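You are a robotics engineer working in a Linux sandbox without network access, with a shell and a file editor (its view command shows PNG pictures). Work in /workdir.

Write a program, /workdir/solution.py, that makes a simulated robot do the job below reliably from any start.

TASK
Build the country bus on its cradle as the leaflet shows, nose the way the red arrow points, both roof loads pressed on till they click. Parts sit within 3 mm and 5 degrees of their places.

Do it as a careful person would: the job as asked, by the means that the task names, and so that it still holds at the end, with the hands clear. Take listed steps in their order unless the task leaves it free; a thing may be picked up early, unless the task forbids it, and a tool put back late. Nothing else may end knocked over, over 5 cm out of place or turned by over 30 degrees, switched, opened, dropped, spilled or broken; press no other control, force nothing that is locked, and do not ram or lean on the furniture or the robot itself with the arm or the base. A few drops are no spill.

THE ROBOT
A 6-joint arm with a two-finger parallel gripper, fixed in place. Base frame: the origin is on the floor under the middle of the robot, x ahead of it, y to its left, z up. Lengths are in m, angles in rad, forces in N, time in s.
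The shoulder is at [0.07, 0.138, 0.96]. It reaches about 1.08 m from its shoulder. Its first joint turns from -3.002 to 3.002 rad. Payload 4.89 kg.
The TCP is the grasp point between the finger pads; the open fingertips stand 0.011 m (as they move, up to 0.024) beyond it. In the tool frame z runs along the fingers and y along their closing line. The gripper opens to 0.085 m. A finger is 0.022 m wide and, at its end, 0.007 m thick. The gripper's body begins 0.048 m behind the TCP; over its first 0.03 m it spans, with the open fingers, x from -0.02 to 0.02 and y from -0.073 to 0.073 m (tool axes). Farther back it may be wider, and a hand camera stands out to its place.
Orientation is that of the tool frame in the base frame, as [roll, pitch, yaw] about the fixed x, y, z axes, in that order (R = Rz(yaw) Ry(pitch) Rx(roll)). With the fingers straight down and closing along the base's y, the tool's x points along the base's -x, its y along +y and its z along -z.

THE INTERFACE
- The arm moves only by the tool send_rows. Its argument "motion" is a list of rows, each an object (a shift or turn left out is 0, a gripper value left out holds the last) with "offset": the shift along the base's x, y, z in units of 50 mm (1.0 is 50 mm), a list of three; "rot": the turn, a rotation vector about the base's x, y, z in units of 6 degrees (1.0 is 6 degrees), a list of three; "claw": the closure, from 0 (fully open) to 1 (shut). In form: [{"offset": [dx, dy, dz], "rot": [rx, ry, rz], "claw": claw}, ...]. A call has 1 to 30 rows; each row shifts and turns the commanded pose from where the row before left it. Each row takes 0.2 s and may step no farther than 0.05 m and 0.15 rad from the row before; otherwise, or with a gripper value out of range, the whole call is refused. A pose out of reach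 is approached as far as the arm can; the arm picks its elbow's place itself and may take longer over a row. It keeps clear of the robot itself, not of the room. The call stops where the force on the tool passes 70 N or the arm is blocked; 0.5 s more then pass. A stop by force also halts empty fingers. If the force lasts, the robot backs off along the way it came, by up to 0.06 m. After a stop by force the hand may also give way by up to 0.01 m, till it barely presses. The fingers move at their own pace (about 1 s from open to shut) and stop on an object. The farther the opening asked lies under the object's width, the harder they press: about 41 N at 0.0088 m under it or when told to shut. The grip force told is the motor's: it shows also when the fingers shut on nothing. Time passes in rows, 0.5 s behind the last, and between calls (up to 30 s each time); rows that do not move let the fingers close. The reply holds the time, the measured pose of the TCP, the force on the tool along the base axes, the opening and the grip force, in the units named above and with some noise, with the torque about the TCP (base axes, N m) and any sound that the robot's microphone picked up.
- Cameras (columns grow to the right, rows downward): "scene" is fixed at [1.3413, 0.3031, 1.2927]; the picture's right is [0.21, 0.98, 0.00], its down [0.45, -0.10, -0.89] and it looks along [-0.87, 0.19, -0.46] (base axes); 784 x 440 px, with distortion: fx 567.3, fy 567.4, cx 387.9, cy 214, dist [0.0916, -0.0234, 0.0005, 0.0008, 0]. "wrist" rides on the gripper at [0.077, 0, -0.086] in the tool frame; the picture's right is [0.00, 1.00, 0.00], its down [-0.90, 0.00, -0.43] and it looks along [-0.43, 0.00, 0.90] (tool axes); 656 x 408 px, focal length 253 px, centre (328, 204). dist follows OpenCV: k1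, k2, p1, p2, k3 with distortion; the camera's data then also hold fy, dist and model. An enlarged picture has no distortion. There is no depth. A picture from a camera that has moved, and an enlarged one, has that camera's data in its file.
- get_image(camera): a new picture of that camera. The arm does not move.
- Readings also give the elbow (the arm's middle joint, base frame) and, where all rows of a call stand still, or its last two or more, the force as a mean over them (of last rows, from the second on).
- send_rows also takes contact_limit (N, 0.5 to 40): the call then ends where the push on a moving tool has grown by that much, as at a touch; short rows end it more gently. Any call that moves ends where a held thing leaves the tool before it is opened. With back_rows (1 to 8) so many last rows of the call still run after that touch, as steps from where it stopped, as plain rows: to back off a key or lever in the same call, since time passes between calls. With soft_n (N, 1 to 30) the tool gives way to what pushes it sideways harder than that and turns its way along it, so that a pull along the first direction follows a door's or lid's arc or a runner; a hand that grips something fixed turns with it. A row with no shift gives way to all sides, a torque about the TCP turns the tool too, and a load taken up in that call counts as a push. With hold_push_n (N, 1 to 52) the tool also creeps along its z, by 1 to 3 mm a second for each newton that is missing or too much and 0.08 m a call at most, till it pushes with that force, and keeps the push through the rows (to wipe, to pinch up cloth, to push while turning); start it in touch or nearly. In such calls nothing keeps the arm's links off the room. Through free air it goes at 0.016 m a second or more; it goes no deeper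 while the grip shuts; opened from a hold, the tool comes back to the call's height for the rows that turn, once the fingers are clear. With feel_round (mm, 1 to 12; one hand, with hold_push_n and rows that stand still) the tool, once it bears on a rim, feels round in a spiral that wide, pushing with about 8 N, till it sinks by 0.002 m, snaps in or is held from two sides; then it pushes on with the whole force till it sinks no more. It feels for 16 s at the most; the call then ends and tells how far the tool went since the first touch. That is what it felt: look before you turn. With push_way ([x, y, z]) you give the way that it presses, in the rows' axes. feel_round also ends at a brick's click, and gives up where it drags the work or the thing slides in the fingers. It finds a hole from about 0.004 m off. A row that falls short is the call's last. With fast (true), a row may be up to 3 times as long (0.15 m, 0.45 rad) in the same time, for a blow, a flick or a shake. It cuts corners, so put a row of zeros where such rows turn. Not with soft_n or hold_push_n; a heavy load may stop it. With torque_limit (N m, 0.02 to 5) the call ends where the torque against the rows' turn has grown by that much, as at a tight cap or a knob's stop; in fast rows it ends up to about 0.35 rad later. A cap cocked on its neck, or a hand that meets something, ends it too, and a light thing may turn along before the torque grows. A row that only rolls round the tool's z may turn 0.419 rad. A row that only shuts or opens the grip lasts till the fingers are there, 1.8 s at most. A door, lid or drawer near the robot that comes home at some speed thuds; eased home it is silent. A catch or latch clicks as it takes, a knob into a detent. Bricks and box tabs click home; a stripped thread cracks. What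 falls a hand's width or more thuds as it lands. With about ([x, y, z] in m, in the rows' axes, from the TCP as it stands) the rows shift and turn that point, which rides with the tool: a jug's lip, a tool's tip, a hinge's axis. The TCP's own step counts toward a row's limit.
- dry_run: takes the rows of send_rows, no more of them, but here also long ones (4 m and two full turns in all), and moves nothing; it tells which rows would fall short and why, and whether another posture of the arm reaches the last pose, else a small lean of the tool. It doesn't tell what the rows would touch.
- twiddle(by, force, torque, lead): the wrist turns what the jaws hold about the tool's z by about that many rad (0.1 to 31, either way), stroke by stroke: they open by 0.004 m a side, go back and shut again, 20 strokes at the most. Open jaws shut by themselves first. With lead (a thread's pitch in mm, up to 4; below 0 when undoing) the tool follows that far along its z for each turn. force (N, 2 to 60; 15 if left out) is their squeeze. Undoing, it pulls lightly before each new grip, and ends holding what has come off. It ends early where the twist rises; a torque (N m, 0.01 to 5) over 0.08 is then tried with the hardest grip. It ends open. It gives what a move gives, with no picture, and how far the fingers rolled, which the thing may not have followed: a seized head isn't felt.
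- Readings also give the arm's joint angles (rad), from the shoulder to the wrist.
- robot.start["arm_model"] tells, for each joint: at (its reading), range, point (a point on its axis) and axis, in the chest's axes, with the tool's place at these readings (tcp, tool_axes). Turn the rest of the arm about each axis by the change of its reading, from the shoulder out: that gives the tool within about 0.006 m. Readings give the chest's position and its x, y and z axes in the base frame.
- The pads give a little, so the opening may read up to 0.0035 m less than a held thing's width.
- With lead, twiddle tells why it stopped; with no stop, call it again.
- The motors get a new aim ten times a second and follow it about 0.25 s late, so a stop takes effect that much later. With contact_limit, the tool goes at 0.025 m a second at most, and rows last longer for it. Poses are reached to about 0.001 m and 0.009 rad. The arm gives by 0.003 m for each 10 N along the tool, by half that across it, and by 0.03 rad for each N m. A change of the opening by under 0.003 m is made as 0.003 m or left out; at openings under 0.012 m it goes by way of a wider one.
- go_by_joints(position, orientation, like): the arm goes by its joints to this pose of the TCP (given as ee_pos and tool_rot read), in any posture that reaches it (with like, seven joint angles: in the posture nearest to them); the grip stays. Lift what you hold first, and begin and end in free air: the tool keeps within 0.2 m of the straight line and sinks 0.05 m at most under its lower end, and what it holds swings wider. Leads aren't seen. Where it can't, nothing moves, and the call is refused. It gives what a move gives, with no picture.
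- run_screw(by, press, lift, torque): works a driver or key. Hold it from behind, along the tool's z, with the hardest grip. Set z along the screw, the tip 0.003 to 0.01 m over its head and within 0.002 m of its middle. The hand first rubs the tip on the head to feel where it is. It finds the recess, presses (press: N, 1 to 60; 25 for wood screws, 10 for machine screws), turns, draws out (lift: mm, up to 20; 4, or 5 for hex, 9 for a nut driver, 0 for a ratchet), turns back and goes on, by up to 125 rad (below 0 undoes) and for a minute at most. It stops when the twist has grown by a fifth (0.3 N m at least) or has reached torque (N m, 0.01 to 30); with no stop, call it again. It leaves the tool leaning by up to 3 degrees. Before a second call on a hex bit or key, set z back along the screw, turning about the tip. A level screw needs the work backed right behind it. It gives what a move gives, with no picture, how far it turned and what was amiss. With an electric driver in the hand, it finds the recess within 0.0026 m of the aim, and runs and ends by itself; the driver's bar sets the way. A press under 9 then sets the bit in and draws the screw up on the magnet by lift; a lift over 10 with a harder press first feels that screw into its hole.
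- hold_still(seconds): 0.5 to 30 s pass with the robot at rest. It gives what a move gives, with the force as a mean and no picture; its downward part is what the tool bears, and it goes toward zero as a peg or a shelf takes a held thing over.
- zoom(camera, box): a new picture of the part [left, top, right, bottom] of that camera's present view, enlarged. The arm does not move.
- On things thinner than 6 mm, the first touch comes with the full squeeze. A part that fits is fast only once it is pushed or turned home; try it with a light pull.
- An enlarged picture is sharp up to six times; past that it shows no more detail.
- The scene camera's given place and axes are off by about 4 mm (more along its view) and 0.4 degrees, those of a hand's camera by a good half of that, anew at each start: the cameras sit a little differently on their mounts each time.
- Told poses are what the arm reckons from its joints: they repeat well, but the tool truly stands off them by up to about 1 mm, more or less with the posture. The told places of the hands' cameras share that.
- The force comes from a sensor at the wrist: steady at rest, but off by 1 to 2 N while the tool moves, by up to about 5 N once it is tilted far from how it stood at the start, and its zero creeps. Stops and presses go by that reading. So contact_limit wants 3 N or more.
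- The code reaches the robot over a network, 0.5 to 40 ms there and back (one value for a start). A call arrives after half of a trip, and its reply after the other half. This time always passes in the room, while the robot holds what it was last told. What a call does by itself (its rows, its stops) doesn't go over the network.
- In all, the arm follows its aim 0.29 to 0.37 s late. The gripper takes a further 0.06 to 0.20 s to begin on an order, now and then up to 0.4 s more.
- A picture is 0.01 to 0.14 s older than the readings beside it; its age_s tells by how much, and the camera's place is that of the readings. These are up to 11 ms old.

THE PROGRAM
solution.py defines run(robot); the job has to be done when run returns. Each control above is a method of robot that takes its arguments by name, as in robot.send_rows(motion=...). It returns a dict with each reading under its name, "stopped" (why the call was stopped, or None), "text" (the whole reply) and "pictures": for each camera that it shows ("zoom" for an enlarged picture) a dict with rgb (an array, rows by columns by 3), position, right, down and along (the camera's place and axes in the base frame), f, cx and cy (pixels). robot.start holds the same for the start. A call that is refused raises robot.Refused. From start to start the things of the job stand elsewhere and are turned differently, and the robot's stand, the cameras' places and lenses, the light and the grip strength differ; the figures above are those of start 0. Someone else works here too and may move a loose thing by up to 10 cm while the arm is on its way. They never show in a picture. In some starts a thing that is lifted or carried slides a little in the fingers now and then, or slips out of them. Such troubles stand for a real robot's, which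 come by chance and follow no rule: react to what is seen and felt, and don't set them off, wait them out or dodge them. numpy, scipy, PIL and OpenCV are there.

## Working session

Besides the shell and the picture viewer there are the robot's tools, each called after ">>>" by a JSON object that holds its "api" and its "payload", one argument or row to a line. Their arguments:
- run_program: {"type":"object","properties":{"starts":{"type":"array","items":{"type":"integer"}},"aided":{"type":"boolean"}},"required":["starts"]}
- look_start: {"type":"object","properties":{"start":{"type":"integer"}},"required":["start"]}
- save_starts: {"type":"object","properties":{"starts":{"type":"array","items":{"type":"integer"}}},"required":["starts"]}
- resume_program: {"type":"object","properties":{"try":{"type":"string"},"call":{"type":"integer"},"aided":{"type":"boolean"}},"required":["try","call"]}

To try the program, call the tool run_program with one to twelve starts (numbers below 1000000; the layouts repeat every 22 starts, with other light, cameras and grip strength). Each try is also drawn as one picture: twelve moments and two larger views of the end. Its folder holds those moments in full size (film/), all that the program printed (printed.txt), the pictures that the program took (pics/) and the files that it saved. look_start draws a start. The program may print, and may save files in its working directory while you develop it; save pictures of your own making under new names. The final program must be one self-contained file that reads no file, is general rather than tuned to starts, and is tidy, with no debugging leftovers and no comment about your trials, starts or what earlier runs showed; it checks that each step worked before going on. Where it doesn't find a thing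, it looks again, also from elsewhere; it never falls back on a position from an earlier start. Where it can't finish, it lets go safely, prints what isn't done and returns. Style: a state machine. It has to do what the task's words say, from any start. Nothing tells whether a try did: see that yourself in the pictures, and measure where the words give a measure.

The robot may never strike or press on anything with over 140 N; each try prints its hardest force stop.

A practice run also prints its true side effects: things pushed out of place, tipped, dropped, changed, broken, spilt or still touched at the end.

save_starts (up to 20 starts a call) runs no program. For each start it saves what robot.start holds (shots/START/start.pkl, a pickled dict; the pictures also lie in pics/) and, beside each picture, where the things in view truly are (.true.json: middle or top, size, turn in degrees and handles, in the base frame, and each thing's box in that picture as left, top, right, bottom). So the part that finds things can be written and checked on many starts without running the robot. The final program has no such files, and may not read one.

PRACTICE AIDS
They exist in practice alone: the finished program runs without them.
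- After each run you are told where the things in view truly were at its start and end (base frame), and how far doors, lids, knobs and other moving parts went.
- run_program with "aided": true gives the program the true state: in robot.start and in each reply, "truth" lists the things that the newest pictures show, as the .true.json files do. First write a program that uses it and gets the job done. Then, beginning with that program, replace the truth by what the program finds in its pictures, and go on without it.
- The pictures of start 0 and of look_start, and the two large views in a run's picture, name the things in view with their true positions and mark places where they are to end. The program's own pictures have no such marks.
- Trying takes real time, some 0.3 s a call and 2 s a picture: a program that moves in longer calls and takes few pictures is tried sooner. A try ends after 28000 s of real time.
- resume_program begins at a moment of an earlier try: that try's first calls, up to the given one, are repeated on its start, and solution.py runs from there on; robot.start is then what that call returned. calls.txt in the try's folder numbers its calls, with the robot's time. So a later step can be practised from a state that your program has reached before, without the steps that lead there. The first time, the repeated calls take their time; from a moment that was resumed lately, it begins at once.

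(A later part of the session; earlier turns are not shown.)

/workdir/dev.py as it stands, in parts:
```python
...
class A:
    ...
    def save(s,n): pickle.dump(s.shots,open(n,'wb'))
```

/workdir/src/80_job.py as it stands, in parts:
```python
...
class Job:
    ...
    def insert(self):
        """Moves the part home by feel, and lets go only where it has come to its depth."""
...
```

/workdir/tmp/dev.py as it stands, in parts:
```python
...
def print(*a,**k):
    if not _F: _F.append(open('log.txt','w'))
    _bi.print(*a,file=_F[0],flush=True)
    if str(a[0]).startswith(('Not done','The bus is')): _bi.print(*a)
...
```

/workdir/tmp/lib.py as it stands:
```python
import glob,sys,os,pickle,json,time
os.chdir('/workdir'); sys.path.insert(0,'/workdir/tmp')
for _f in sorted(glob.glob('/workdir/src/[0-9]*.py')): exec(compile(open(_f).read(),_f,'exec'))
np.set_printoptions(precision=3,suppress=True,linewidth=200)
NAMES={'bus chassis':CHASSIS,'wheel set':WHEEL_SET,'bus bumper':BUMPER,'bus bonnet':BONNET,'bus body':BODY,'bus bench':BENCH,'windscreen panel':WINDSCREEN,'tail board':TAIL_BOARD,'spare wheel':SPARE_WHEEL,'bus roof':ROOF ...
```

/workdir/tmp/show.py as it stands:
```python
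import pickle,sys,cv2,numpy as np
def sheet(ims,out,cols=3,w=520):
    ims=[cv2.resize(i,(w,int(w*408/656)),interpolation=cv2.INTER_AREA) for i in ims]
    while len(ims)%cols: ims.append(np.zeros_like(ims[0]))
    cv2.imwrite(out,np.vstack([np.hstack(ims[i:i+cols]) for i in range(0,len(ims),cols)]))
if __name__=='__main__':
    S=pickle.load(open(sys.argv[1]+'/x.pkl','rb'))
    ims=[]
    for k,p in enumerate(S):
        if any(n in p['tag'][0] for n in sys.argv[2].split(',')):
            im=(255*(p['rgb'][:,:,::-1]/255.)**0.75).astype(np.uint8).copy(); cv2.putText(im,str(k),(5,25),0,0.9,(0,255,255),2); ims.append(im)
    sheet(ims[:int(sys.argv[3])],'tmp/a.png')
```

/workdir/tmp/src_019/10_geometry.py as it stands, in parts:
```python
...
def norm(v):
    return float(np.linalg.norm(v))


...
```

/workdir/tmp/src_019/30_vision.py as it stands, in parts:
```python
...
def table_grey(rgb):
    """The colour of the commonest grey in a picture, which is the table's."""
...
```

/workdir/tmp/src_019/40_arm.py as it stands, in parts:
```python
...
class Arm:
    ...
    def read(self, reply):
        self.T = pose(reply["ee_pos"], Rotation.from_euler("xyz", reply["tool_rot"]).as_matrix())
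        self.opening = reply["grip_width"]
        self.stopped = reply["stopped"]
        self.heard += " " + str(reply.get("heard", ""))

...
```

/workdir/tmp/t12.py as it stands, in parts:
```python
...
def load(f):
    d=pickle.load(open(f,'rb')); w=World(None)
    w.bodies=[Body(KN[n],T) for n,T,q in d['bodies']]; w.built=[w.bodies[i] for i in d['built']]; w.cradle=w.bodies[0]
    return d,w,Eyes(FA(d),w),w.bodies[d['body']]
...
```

```bash
cd /workdir && head -40 runs/020_start132/log.txt | cut -c1-230; echo; cut -d']' -f2- runs/020_start132/log.txt | cut -c1-60 | sort | uniq -c | sort -rn | head
```

```text
[  73.9 #27]    stop: None None F [0.  0.1 0. ] w 0.0851 ["out of reach, approached as far as the arm can: row 16 (row 16: the arm would meet the robot's body; short by 0.013 m and 0.017 rad)"]
[  73.9 #27] locate TROUBLE the arm fell short
locate: the arm fell short
[  73.9 #27] recover  -> locate cpu 0.0 
[ 151.6 #55]    stop: None None F [-0.1  0.3  0. ] w 0.0851 ["out of reach, approached as far as the arm can: row 16 (row 16: the arm would meet the robot's body; short by 0.013 m and 0.017 rad)"]
[ 151.6 #55] locate TROUBLE the arm fell short
locate: the arm fell short
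[ 151.6 #55] recover  -> locate cpu 0.0 
[ 228.6 #83]    stop: None None F [0.1 0.4 0.4] w 0.0851 ["out of reach, approached as far as the arm can: row 16 (row 16: the arm would meet the robot's body; short by 0.013 m and 0.017 rad)"]
[ 228.6 #83] locate TROUBLE the arm fell short
locate: the arm fell short
[ 228.6 #83] recover  -> locate cpu 0.0 
[ 307.7 #111]    stop: None None F [-0.2  0.2 -0.2] w 0.0851 ["out of reach, approached as far as the arm can: row 16 (row 16: the arm would meet the robot's body; short by 0.013 m and 0.017 rad)"]
[ 307.7 #111] locate TROUBLE the arm fell short
locate: the arm fell short
[ 307.7 #111] recover  -> locate cpu 0.0 
[ 386.8 #139]    stop: None None F [0.4 0.1 0.5] w 0.0851 ["out of reach, approached as far as the arm can: row 16 (row 16: the arm would meet the robot's body; short by 0.011 m and 0.017 rad)"]
[ 386.8 #139] locate TROUBLE the arm fell short
locate: the arm fell short
[ 386.8 #139] recover  -> locate cpu 0.0 
[ 465.9 #167]    stop: None None F [-0.2  0.   0.4] w 0.0851 ["out of reach, approached as far as the arm can: row 16 (row 16: the arm would meet the robot's body; short by 0.01 m and 0.017 rad)"]
[ 465.9 #167] locate TROUBLE the arm fell short
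locate: the arm fell short
[ 465.9 #167] recover  -> locate cpu 0.0 
[ 545.2 #195]    stop: None None F [0.1 0.1 0.1] w 0.0851 ["out of reach, approached as far as the arm can: row 16 (row 16: the arm would meet the robot's body; short by 0.011 m and 0.017 rad)"]
[ 545.2 #195] locate TROUBLE the arm fell short
locate: the arm fell short
[ 545.2 #195] recover  -> locate cpu 0.0 
[ 624.1 #223]    stop: None None F [-0.4  0.   0.7] w 0.0851 ["out of reach, approached as far as the arm can: row 16 (row 16: the arm would meet the robot's body; short by 0.013 m and 0.017 rad)"]
[ 624.1 #223] locate TROUBLE the arm fell short
locate: the arm fell short
[ 624.1 #223] recover  -> locate cpu 0.0 
[ 703.0 #251]    stop: None None F [-0.3 -0.3  0.4] w 0.0851 ["out of reach, approached as far as the arm can: row 16 (row 16: the arm would meet the robot's body; short by 0.013 m and 0.017 rad)"]
[ 703.0 #251] locate TROUBLE the arm fell short
locate: the arm fell short
[ 703.0 #251] recover  -> locate cpu 0.0 
[ 781.6 #279]    stop: None None F [-0.1  0.3  0. ] w 0.0851 ["out of reach, approached as far as the arm can: row 16 (row 16: the arm would meet the robot's body; short by 0.013 m and 0.017 rad)"]
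[ 781.6 #279] locate TROUBLE the arm fell short
locate: the arm fell short
[ 781.6 #279] recover  -> locate cpu 0.0 

     80 locate: the arm fell short
     80  locate TROUBLE the arm fell short
     79  recover  -> locate cpu 0.0 
      2     stop: None None F [-0.1  0.3  0. ] w 0.0851 ["out of rea
      1 Not done: chassis, wheel set, wheel set, bumper, bonnet, bod
      1  finish  -> None cpu 0.0 
      1     stop: None None F [2.2 1.  0.5] w 0.0851 ["out of reach,
      1     stop: None None F [2.2 0.  0.8] w 0.0851 ["out of reach,
      1     stop: None None F [2.1 0.4 0.2] w 0.0851 ["out of reach,
      1     stop: None None F [2.1 0.2 0.3] w 0.0851 ["out of reach,
```

```bash
cd /workdir && ls runs/020_start132/pics | head -50 | tr '\n' ' '; head -30 runs/020_start132/calls.txt | tr '\n' ';'; python3 - <<'EOF'
import sys,cv2,glob,os
sys.path.insert(0,'tmp')
from show import sheet
fs=sorted(glob.glob('runs/020_start132/pics/*.png'),key=lambda f:int(os.path.basename(f).split('_')[0]))[:12]
ims=[]
for f in fs:
    im=cv2.imread(f); cv2.putText(im,os.path.basename(f),(5,25),0,0.8,(0,255,255),2); ims.append(im)
sheet(ims,'tmp/a.png',3,620)
EOF
```

```text
000_scene.json 000_scene.png 000_wrist.json 000_wrist.png 002_scene.json 002_scene.png 005_wrist.json 005_wrist.png 006_zoom.json 006_zoom.png 010_wrist.json 010_wrist.png 011_scene.json 011_scene.png 015_wrist.json 015_wrist.png 016_zoom.json 016_zoom.png 019_wrist.json 019_wrist.png 020_scene.json 020_scene.png 023_wrist.json 023_wrist.png 024_zoom.json 024_zoom.png 027_wrist.json 027_wrist.png 028_scene.json 028_scene.png 031_wrist.json 031_wrist.png 032_zoom.json 032_zoom.png 038_scene.json 038_scene.png 042_wrist.json 042_wrist.png 043_zoom.json 043_zoom.png 047_wrist.json 047_wrist.png 048_scene.json 048_scene.png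 052_wrist.json 052_wrist.png 053_zoom.json 053_zoom.png 056_wrist.json 056_wrist.png 1 2.1 s send_rows;2 2.1 s get_image;3 10.8 s send_rows;4 10.8 s get_image;5 10.9 s zoom;6 19.2 s send_rows;7 21.5 s send_rows;8 21.5 s get_image;9 21.6 s get_image;10 31.7 s send_rows;11 34.0 s send_rows;12 34.0 s get_image;13 34.0 s zoom;14 38.2 s send_rows;15 38.2 s get_image;16 38.3 s get_image;17 44.3 s send_rows;18 44.3 s get_image;19 44.4 s zoom;20 52.0 s send_rows;21 52.0 s get_image;22 52.0 s get_image;23 61.4 s send_rows;24 61.4 s get_image;25 61.5 s zoom;26 70.0 s send_rows;27 73.9 s send_rows;28 75.2 s send_rows;29 75.2 s get_image;30 85.4 s send_rows;
```

View /workdir/tmp/a.png

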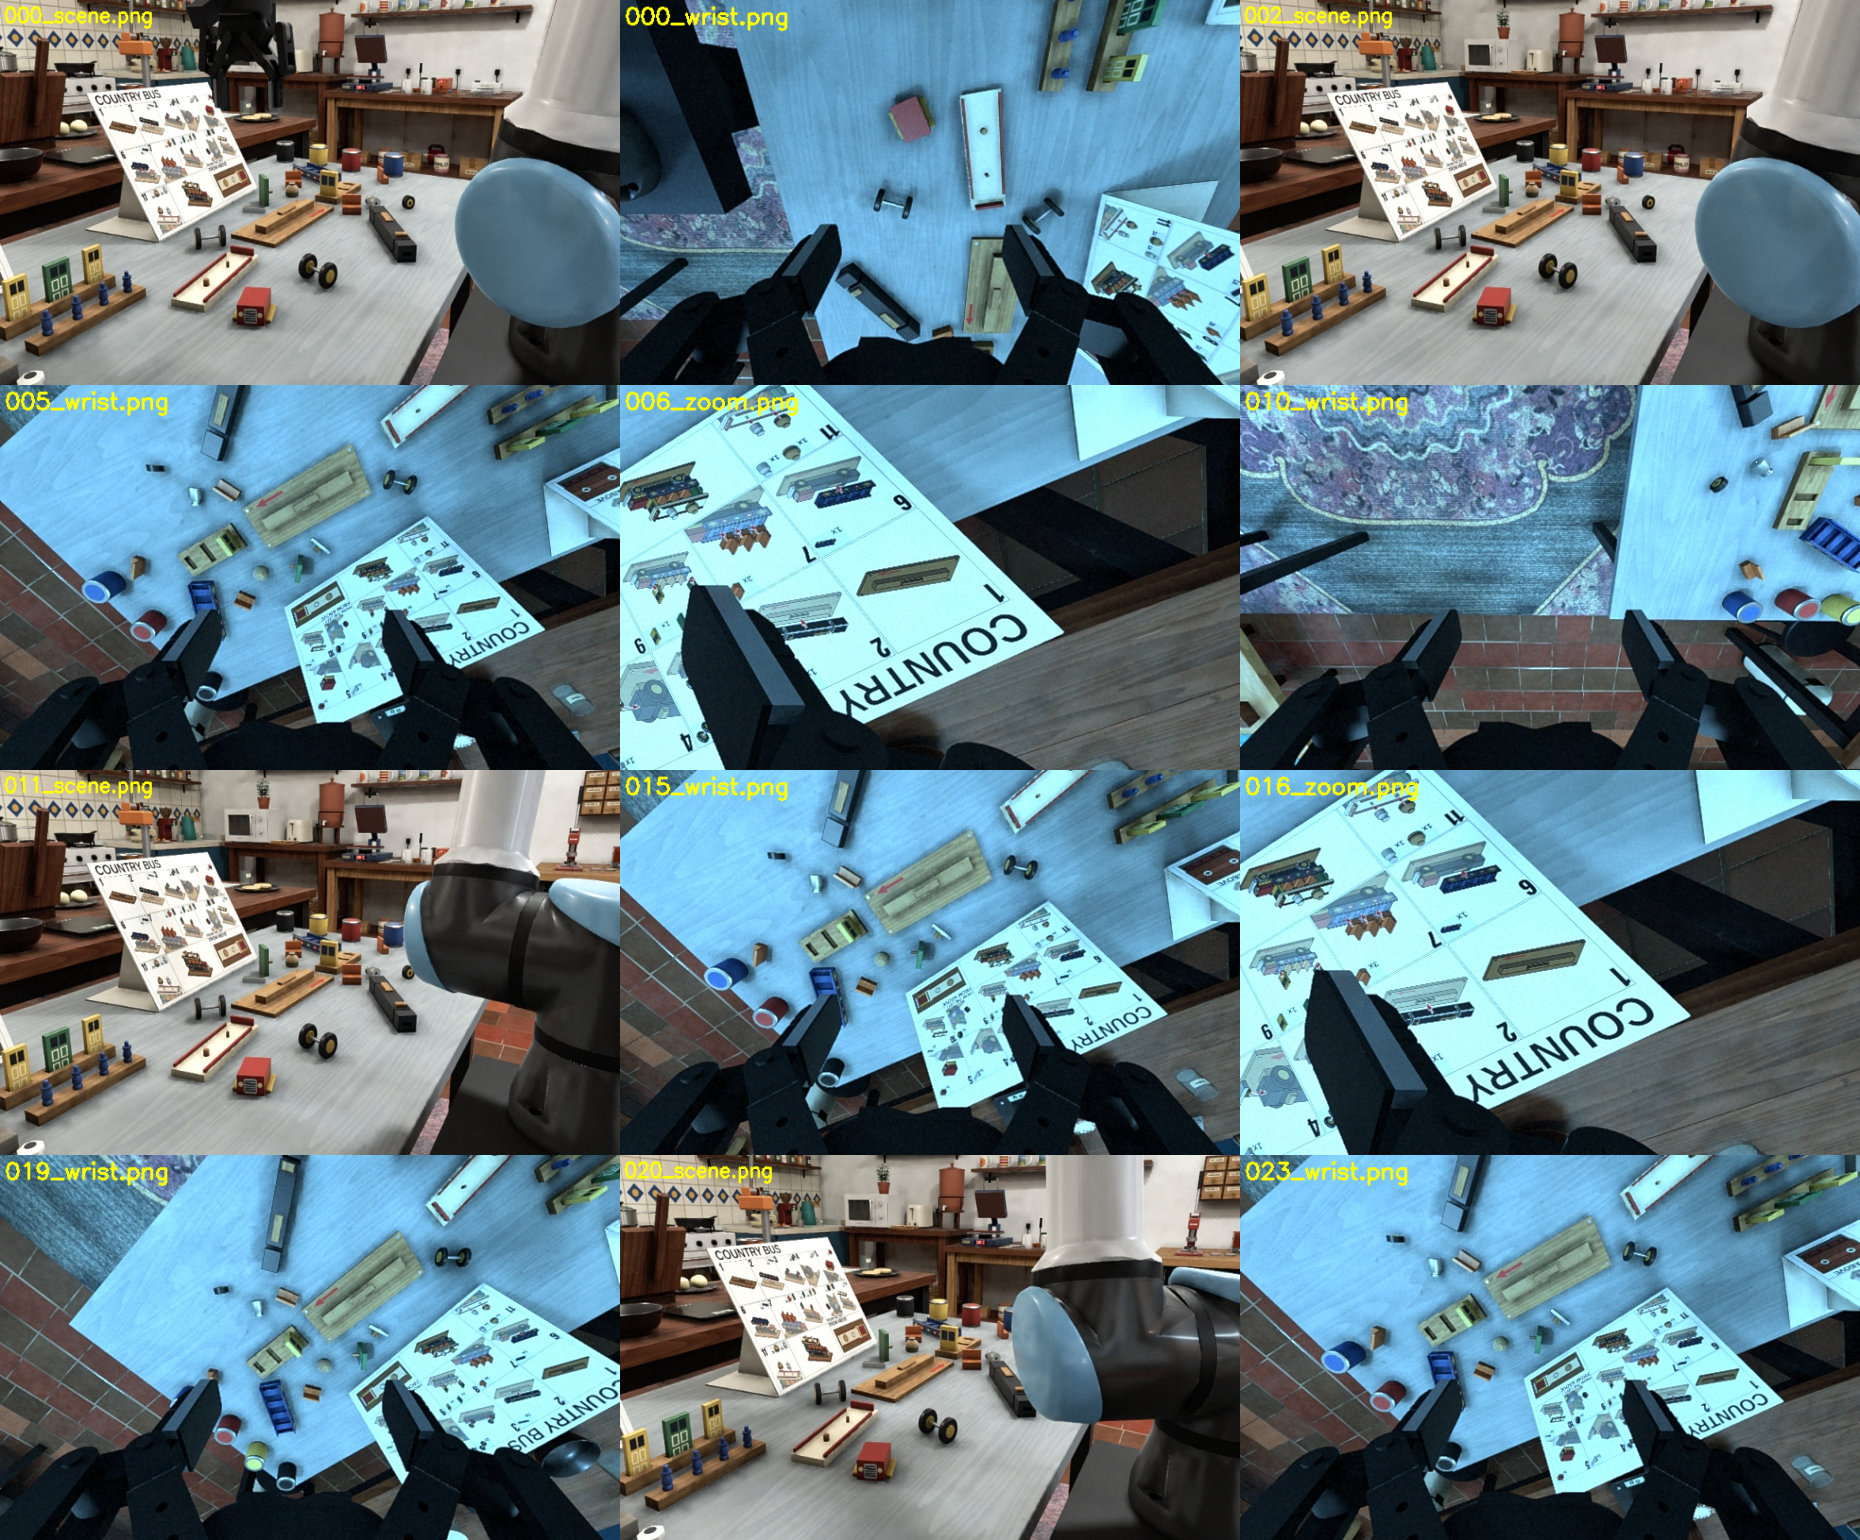

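>>> {"api": "save_starts", "payload": {
  "starts": [1000,1001,1002,1003,1004,1005,1006,1007,1008,1009,1010,1011,1012,1013,1014,1015,1016,1017,1018,1019]
}}

```text
shots/1000: start.pkl, pics/000_scene.true.json, pics/000_wrist.true.json
shots/1001: start.pkl, pics/000_scene.true.json, pics/000_wrist.true.json
shots/1002: start.pkl, pics/000_scene.true.json, pics/000_wrist.true.json
shots/1003: start.pkl, pics/000_scene.true.json, pics/000_wrist.true.json
shots/1004: start.pkl, pics/000_scene.true.json, pics/000_wrist.true.json
shots/1005: start.pkl, pics/000_scene.true.json, pics/000_wrist.true.json
shots/1006: start.pkl, pics/000_scene.true.json, pics/000_wrist.true.json
shots/1007: start.pkl, pics/000_scene.true.json, pics/000_wrist.true.json
shots/1008: start.pkl, pics/000_scene.true.json, pics/000_wrist.true.json
shots/1009: start.pkl, pics/000_scene.true.json, pics/000_wrist.true.json
shots/1010: start.pkl, pics/000_scene.true.json, pics/000_wrist.true.json
shots/1011: start.pkl, pics/000_scene.true.json, pics/000_wrist.true.json
shots/1012: start.pkl, pics/000_scene.true.json, pics/000_wrist.true.json
shots/1013: start.pkl, pics/000_scene.true.json, pics/000_wrist.true.json
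shots/1014: start.pkl, pics/000_scene.true.json, pics/000_wrist.true.json
shots/1015: start.pkl, pics/000_scene.true.json, pics/000_wrist.true.json
shots/1016: start.pkl, pics/000_scene.true.json, pics/000_wrist.true.json
shots/1017: start.pkl, pics/000_scene.true.json, pics/000_wrist.true.json
shots/1018: start.pkl, pics/000_scene.true.json, pics/000_wrist.true.json
shots/1019: start.pkl, pics/000_scene.true.json, pics/000_wrist.true.json
```

>>> {"api": "save_starts", "payload": {
  "starts": [1020,1021,1022,1023,1024,1025,1026,1027,1028,1029,1030,1031,1032,1033,1034,1035,1036,1037,1038,1039]
}}

```text
shots/1020: start.pkl, pics/000_scene.true.json, pics/000_wrist.true.json
shots/1021: start.pkl, pics/000_scene.true.json, pics/000_wrist.true.json
shots/1022: start.pkl, pics/000_scene.true.json, pics/000_wrist.true.json
shots/1023: start.pkl, pics/000_scene.true.json, pics/000_wrist.true.json
shots/1024: start.pkl, pics/000_scene.true.json, pics/000_wrist.true.json
shots/1025: start.pkl, pics/000_scene.true.json, pics/000_wrist.true.json
shots/1026: start.pkl, pics/000_scene.true.json, pics/000_wrist.true.json
shots/1027: start.pkl, pics/000_scene.true.json, pics/000_wrist.true.json
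shots/1028: start.pkl, pics/000_scene.true.json, pics/000_wrist.true.json
shots/1029: start.pkl, pics/000_scene.true.json, pics/000_wrist.true.json
shots/1030: start.pkl, pics/000_scene.true.json, pics/000_wrist.true.json
shots/1031: start.pkl, pics/000_scene.true.json, pics/000_wrist.true.json
shots/1032: start.pkl, pics/000_scene.true.json, pics/000_wrist.true.json
shots/1033: start.pkl, pics/000_scene.true.json, pics/000_wrist.true.json
shots/1034: start.pkl, pics/000_scene.true.json, pics/000_wrist.true.json
shots/1035: start.pkl, pics/000_scene.true.json, pics/000_wrist.true.json
shots/1036: start.pkl, pics/000_scene.true.json, pics/000_wrist.true.json
shots/1037: start.pkl, pics/000_scene.true.json, pics/000_wrist.true.json
shots/1038: start.pkl, pics/000_scene.true.json, pics/000_wrist.true.json
shots/1039: start.pkl, pics/000_scene.true.json, pics/000_wrist.true.json
```

>>> {"api": "save_starts", "payload": {
  "starts": [1040,1041,1042,1043,1044,1045,1046,1047,1048,1049,1050,1051,1052,1053,1054,1055,1056,1057,1058,1059]
}}

```text
shots/1040: start.pkl, pics/000_scene.true.json, pics/000_wrist.true.json
shots/1041: start.pkl, pics/000_scene.true.json, pics/000_wrist.true.json
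shots/1042: start.pkl, pics/000_scene.true.json, pics/000_wrist.true.json
shots/1043: start.pkl, pics/000_scene.true.json, pics/000_wrist.true.json
shots/1044: start.pkl, pics/000_scene.true.json, pics/000_wrist.true.json
shots/1045: start.pkl, pics/000_scene.true.json, pics/000_wrist.true.json
shots/1046: start.pkl, pics/000_scene.true.json, pics/000_wrist.true.json
shots/1047: start.pkl, pics/000_scene.true.json, pics/000_wrist.true.json
shots/1048: start.pkl, pics/000_scene.true.json, pics/000_wrist.true.json
shots/1049: start.pkl, pics/000_scene.true.json, pics/000_wrist.true.json
shots/1050: start.pkl, pics/000_scene.true.json, pics/000_wrist.true.json
shots/1051: start.pkl, pics/000_scene.true.json, pics/000_wrist.true.json
shots/1052: start.pkl, pics/000_scene.true.json, pics/000_wrist.true.json
shots/1053: start.pkl, pics/000_scene.true.json, pics/000_wrist.true.json
shots/1054: start.pkl, pics/000_scene.true.json, pics/000_wrist.true.json
shots/1055: start.pkl, pics/000_scene.true.json, pics/000_wrist.true.json
shots/1056: start.pkl, pics/000_scene.true.json, pics/000_wrist.true.json
shots/1057: start.pkl, pics/000_scene.true.json, pics/000_wrist.true.json
shots/1058: start.pkl, pics/000_scene.true.json, pics/000_wrist.true.json
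shots/1059: start.pkl, pics/000_scene.true.json, pics/000_wrist.true.json
```

>>> {"api": "save_starts", "payload": {
  "starts": [1060,1061,1062,1063,1064,1065,1066,1067,1068,1069,1070,1071,1072,1073,1074,1075,1076,1077,1078,132]
}}

```text
shots/1060: start.pkl, pics/000_scene.true.json, pics/000_wrist.true.json
shots/1061: start.pkl, pics/000_scene.true.json, pics/000_wrist.true.json
shots/1062: start.pkl, pics/000_scene.true.json, pics/000_wrist.true.json
shots/1063: start.pkl, pics/000_scene.true.json, pics/000_wrist.true.json
shots/1064: start.pkl, pics/000_scene.true.json, pics/000_wrist.true.json
shots/1065: start.pkl, pics/000_scene.true.json, pics/000_wrist.true.json
shots/1066: start.pkl, pics/000_scene.true.json, pics/000_wrist.true.json
shots/1067: start.pkl, pics/000_scene.true.json, pics/000_wrist.true.json
shots/1068: start.pkl, pics/000_scene.true.json, pics/000_wrist.true.json
shots/1069: start.pkl, pics/000_scene.true.json, pics/000_wrist.true.json
shots/1070: start.pkl, pics/000_scene.true.json, pics/000_wrist.true.json
shots/1071: start.pkl, pics/000_scene.true.json, pics/000_wrist.true.json
shots/1072: start.pkl, pics/000_scene.true.json, pics/000_wrist.true.json
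shots/1073: start.pkl, pics/000_scene.true.json, pics/000_wrist.true.json
shots/1074: start.pkl, pics/000_scene.true.json, pics/000_wrist.true.json
shots/1075: start.pkl, pics/000_scene.true.json, pics/000_wrist.true.json
shots/1076: start.pkl, pics/000_scene.true.json, pics/000_wrist.true.json
shots/1077: start.pkl, pics/000_scene.true.json, pics/000_wrist.true.json
shots/1078: start.pkl, pics/000_scene.true.json, pics/000_wrist.true.json
shots/132: start.pkl, pics/000_scene.true.json, pics/000_wrist.true.json
```

```bash
cd /workdir; ls shots | tr '\n' ' '; ls shots/132 shots/132/pics; df -h . | tail -1; du -sh runs; cat runs/020_start132/pics/005_wrist.json
```

```text
0 1 10 1000 1001 1002 1003 1004 1005 1006 1007 1008 1009 1010 1011 1012 1013 1014 1015 1016 1017 1018 1019 1020 1021 1022 1023 1024 1025 1026 1027 1028 1029 1030 1031 1032 1033 1034 1035 1036 1037 1038 1039 1040 1041 1042 1043 1044 1045 1046 1047 1048 1049 1050 1051 1052 1053 1054 1055 1056 1057 1058 1059 1060 1061 1062 1063 1064 1065 1066 1067 1068 1069 1070 1071 1072 1073 1074 1075 1076 1077 1078 11 12 13 132 14 15 16 17 18 19 2 20 21 22 23 3 33 34 4 5 6 7 8 9 shots/132:
pics
start.pkl

shots/132/pics:
000_scene.json
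000_scene.png
000_scene.true.json
000_wrist.json
000_wrist.png
000_wrist.true.json
/dev/vda        252G  8.9G   73G  11% /
7.1G	runs
{"position": [0.3416, 0.5093, 1.295], "right": [-0.8744, 0.4851, 0.0001], "down": [0.4375, 0.7886, 0.432], "along": [0.2095, 0.3778, -0.9019], "f": 253.3, "cx": 328.0, "cy": 204.0, "age_s": 0.041}
```

```bash
cd /workdir && python3 - <<'EOF'
import sys,cv2,glob,os
sys.path.insert(0,'tmp')
from show import sheet
ims=[]
for s in list(range(1000,1079))+[132]:
    im=cv2.imread(f'shots/{s}/pics/000_wrist.png'); cv2.putText(im,str(s),(5,45),0,1.6,(0,255,255),4); ims.append(im)
sheet(ims,'tmp/a.png',9,220)
EOF
```

```text
(no output)
```

View /workdir/tmp/a.png

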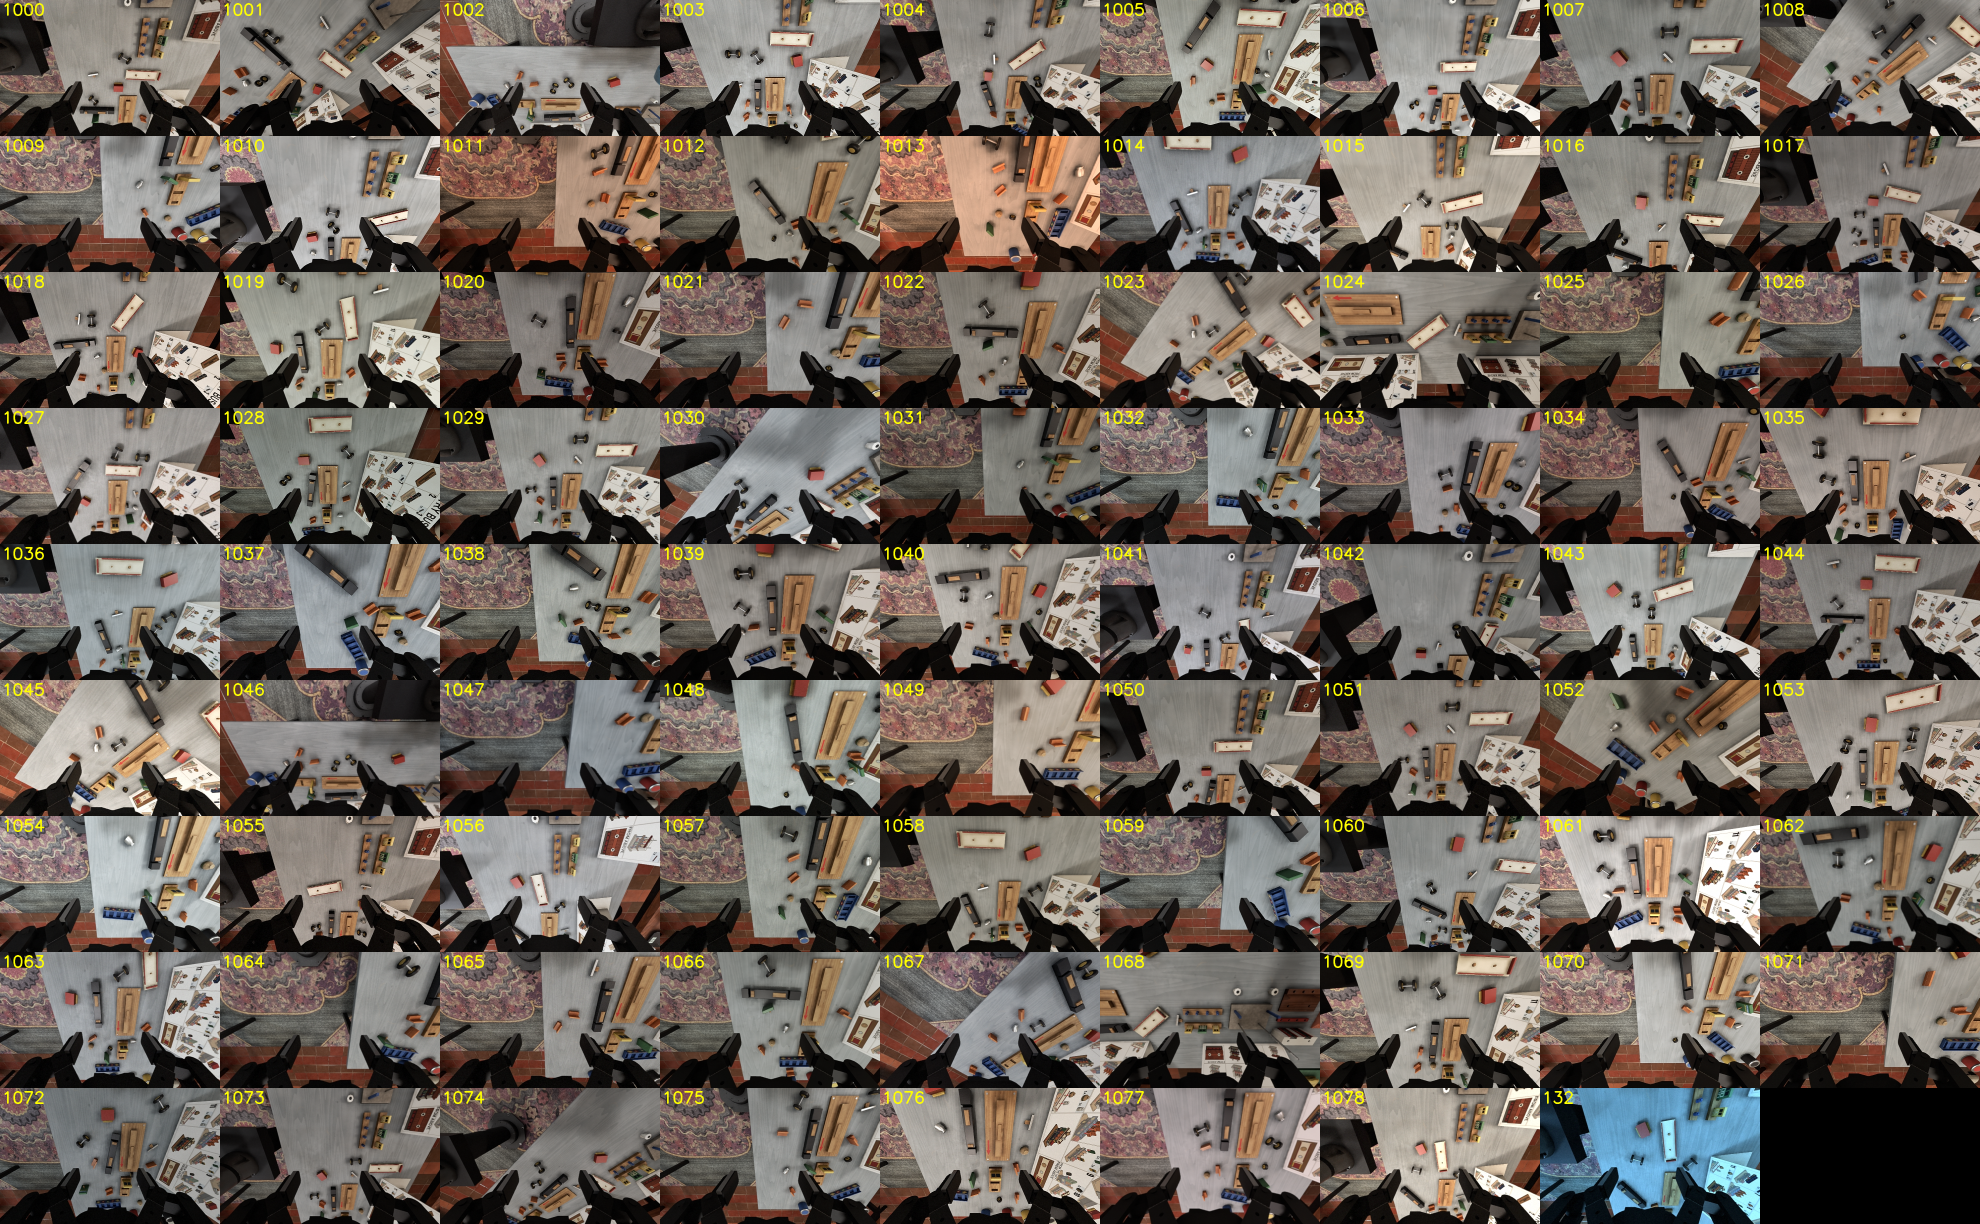

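```bash
cd /workdir && cat tmp/t17.py; echo ------; cat tmp/t18.py; cat > tmp/t27.py <<'EOF'
exec(open('/workdir/tmp/lib.py').read())
def stats(rgb):
    f=rgb.astype(np.float32); g=f.mean(2)
    sm=cv2.blur(f,(7,7)); rough=cv2.blur(np.abs(cv2.GaussianBlur(g,(0,0),1.2)-cv2.blur(g,(9,9))),(9,9))/(sm.mean(2)+10)
    ok=(rough<np.percentile(rough[sm.mean(2)>50],35))&(sm.mean(2)>50)
    px=sm[ok]; ch=np.log(px)-np.log(px).mean(1,keepdims=True)
    c=np.median(ch,0); near=np.linalg.norm(ch-c,axis=1)<0.08
    grey=np.median(px[near],0)
    noise=np.median(np.abs(f[...,1]-cv2.medianBlur(rgb,5)[...,1])[ok].reshape(-1)) ; noise=np.std((f[...,1]-cv2.blur(f,(5,5))[...,1])[ok])
    gg=cv2.GaussianBlur(g,(0,0),1.5)
    a=np.hypot(cv2.Sobel(g,-1,1,0),cv2.Sobel(g,-1,0,1)); b=np.hypot(cv2.Sobel(gg,-1,1,0),cv2.Sobel(gg,-1,0,1))
    top=b>np.percentile(b,99.5)
    return grey,noise,np.median(a[top]/b[top])
rows=[]
for s in sorted(map(int,os.listdir('shots'))):
    rgb=cv2.imread(f'shots/{s}/pics/000_wrist.png')[:,:,::-1].copy(); g,n,sh=stats(rgb)
    rgb2=cv2.imread(f'shots/{s}/pics/000_scene.png')[:,:,::-1].copy(); g2,n2,sh2=stats(rgb2)
    rows.append((s,g.mean(),np.log(g[0]/g[2]),np.log(g[1]**2/g[0]/g[2])/2,n,n/g.mean()*100,sh,np.log(g2[0]/g2[2]),np.abs(np.log(table_grey(rgb)/g)-np.log(table_grey(rgb)/g).mean()).max()))
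R=np.array(rows); np.save('tmp/camstats.npy',R)
for k,name in enumerate('bright warm green noise noise% sharp scenewarm greyerr'.split(),1):
    o=np.argsort(R[:,k]); f=lambda i:' '.join(f'{int(R[j,0])}:{R[j,k]:.2f}' for j in i)
    print(name,'| low',f(o[:5]),'| med',round(np.median(R[:,k]),2),'| high',f(o[-6:]))
EOF
OMP_NUM_THREADS=1 python3 tmp/t27.py
```

```text
exec(open('/workdir/tmp/lib.py').read())
KN={k.name:k for k in KIT+[CRADLE,RACK]}
def index(run):
    fs=sorted(glob.glob(run+'/pics/*_wrist.json'),key=lambda f:int(os.path.basename(f).split('_')[0]))
    return fs,np.array([json.load(open(f))['position'] for f in fs])
def rd(f,shot): return Picture(dict(json.load(open(f)),rgb=cv2.imread(f[:-4]+'png')[:,:,::-1]),shot)
if __name__=='__main__':
  out=[]
  for run in sorted(glob.glob('runs/01[5-9]_start*')):
    fs,P=index(run); last=None
    for f in sorted(glob.glob(run+'/snap/*_plan.pkl')):
        d=pickle.load(open(f,'rb')); k=np.argmin(np.linalg.norm(P-apply(d['T'],LENS[:3,3]),axis=1))
        if norm(P[k]-apply(d['T'],LENS[:3,3]))>6*MM or k==last: continue
        last=k; pic=rd(fs[k],Shot(d['mount'],[Body(HandShape.at(d['opening']),d['T'])]))
        B=[Body(KN[n],T) for n,T,q in d['bodies']]
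        for i,b in enumerate(B):
            if i!=d['body'] and (i not in d['built'] or norm(b.middle()-P[k])>0.3): continue
            pts,cols,ar=facing_skin(pic,b,B,500)
            if not len(pts): continue
            px=pic.project(pts)[0].astype(int); t=pic.tints()[px[:,1],px[:,0]]; raw=pic.rgb[px[:,1],px[:,0]].max(1)
            for c in set(cols)-{'any'}:
                if (cols==c).sum()>25: out.append((run[-3:],f[-13:-9],b.kind.name,c,i==d['body'],t[cols==c],raw[cols==c],pic.grey))
  pickle.dump(out,open('tmp/tints.pkl','wb'))
------
exec(open('/workdir/tmp/lib.py').read())
out=pickle.load(open('tmp/tints.pkl','rb'))
for c in ['red','orange','wood','yellow','blue','cream','tan','green','silver','black']:
    S=[o for o in out if o[3]==c and not (o[2]=='sack' and c=='green')]
    med=np.array([np.median(np.c_[(o[5][:,0]+60)%360-60,o[5][:,1:]],0) for o in S])
    L=np.array([likeness(o[5],c).mean() for o in S])
    t=np.vstack([o[5] for o in S]); raw=np.concatenate([o[6] for o in S]); h=(t[:,0]+60)%360-60
    print(c,PAINTS.get(c),len(S),'like',np.percentile(L,[0,5,25,50]).round(2))
    print('   med h',np.percentile(med[:,0],[0,3,50,97,100]).round(1),'s',np.percentile(med[:,1],[0,3,50,97,100]).round(2),'v',np.percentile(med[:,2],[0,3,50,97,100]).round(2))
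    for k in np.argsort(L)[:3]: print('     worst',S[k][:3],S[k][4],med[k].round(2),L[k].round(2))
bright | low 1031:117.04 1072:117.99 1020:120.51 1073:121.67 33:121.98 | med 146.23 | high 15:175.10 19:176.46 1070:180.11 1045:192.26 1054:192.27 1061:193.63
warm | low 132:-0.70 0:-0.17 1047:-0.08 1036:-0.07 1037:-0.07 | med 0.05 | high 9:0.13 7:0.14 1049:0.16 18:0.18 1011:0.35 1013:0.42
green | low 1077:-0.03 1013:-0.02 1011:-0.01 1033:-0.01 1:-0.01 | med 0.01 | high 1057:0.04 1025:0.04 1019:0.04 0:0.04 1028:0.04 132:0.13
noise | low 1068:1.06 1077:1.26 11:1.29 22:1.38 1024:1.39 | med 2.15 | high 1005:3.08 19:3.09 1032:3.10 1055:3.12 1038:3.39 1071:3.45
noise% | low 1077:0.80 1068:0.85 1049:0.86 1015:0.97 11:0.97 | med 1.49 | high 1044:2.15 1038:2.20 1020:2.20 1071:2.21 1055:2.22 21:2.30
sharp | low 1047:1.52 1062:1.54 11:1.55 1077:1.59 1049:1.61 | med 1.88 | high 1076:2.30 1053:2.31 1003:2.31 1010:2.31 1005:2.35 1028:2.38
scenewarm | low 1072:-0.08 2:-0.07 1067:-0.06 16:-0.06 21:-0.06 | med 0.06 | high 1011:0.14 1039:0.15 18:0.15 1052:0.16 9:0.18 1020:0.19
greyerr | low 10:0.00 1:0.00 1028:0.00 1078:0.00 1043:0.00 | med 0.0 | high 0:0.02 1064:0.05 2:0.06 1047:0.15 1013:0.30 132:0.32
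```

```bash
cd /workdir && cat tmp/t11.py | head -50; python3 -c "
import json; d=json.load(open('shots/132/pics/000_wrist.true.json')); print(json.dumps(d)[:900])"; grep -n "grey" src/*.py
```

```text
# qualities at the true poses in the survey pictures
exec(open('/workdir/tmp/emu.py').read())
Q={}
for run in RUNS[::2]:
    D,shots,B=load(run)
    for s in shots:
        if s.big is None: continue
        for b in B:
            px,z=s.wide.project(b.middle())
            if not (60<px[0]<596 and 40<px[1]<230): continue
            p=ezoom(s,b.middle(),1.4*b.model.radius+.012); c=Body(b.kind,b.T); o=[x for x in B if x is not b]
            if colour_support([p],c,o)[1]<0.15: continue
            fit([p],{c:ON_LEVEL},others=o); Q.setdefault(b.kind.name,[]).append(quality([p],c,o))
for k,v in sorted(Q.items()): print(f'{k:12}',len(v),np.percentile(v,[0,25,50,75]).round(2))
{"time_s": 0.0, "things": [{"name": "bus chassis", "centre": [0.411, 0.34, 0.759], "size": [0.23, 0.035, 0.038], "yaw": -145.0, "tilt": 0, "foot_top_z": [0.74, 0.778], "box": [227, 278, 318, 362]}, {"name": "wheel set", "centre": [0.188, 0.635, 0.76], "size": [0.039, 0.058, 0.039], "yaw": -131.0, "tilt": 0, "foot_top_z": [0.74, 0.779], "box": [425, 209, 471, 249]}, {"name": "wheel set", "centre": [0.165, 0.38, 0.76], "size": [0.039, 0.058, 0.039], "yaw": 163.0, "tilt": 0, "foot_top_z": [0.74, 0.779], "box": [268, 199, 310, 233]}, {"name": "bus bumper", "centre": [0.407, 0.684, 0.747], "size": [0.026, 0.056, 0.014], "yaw": -158.0, "tilt": 0, "foot_top_z": [0.74, 0.754]}, {"name": "bus bonnet", "centre": [0.029, 0.414, 0.754], "size": [0.054, 0.058, 0.028], "yaw": -157.0, "tilt": 0, "foot_top_z": [0.74, 0.768], "box": [284, 100, 333, 152]}, {"name": "bus body", "centre": [0.753, 0.699, 0.7
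src/30_vision.py:48:        self.grey = table_grey(self.rgb)
src/30_vision.py:88:        """Hue, saturation and value, with the table's grey as white."""
src/30_vision.py:91:            grey = self.grey.astype(np.float32)
src/30_vision.py:92:            self._tints = cv2.cvtColor(stretched(smooth) / stretched(grey), cv2.COLOR_RGB2HSV)
src/30_vision.py:93:            self._tints[..., 2] = (smooth / grey).max(2)
src/30_vision.py:111:def table_grey(rgb):
src/30_vision.py:112:    """The colour of the commonest grey in a picture, which is the table's."""
src/30_vision.py:115:    usable, grey = (pixels.min(1) > 50) & (pixels.max(1) < 250), np.full(3, 128.0)
src/30_vision.py:117:        near = usable & (np.linalg.norm(chroma - np.log(grey) + np.log(grey).mean(), axis=1) < radius)
src/30_vision.py:119:            grey = np.median(pixels[near], 0)
src/30_vision.py:120:    return grey
src/35_finder.py:5:# The spans of hue (degrees), saturation and value that each paint shows beside the table's grey.
src/40_arm.py:165:        picture.grey = wide.grey * picture.rgb.mean((0, 1)) / np.maximum(wide.rgb[top:bottom, left:right].mean((0, 1)), 1)
src/60_world.py:124:    top = ndimage.grey_closing(top, 5)
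```

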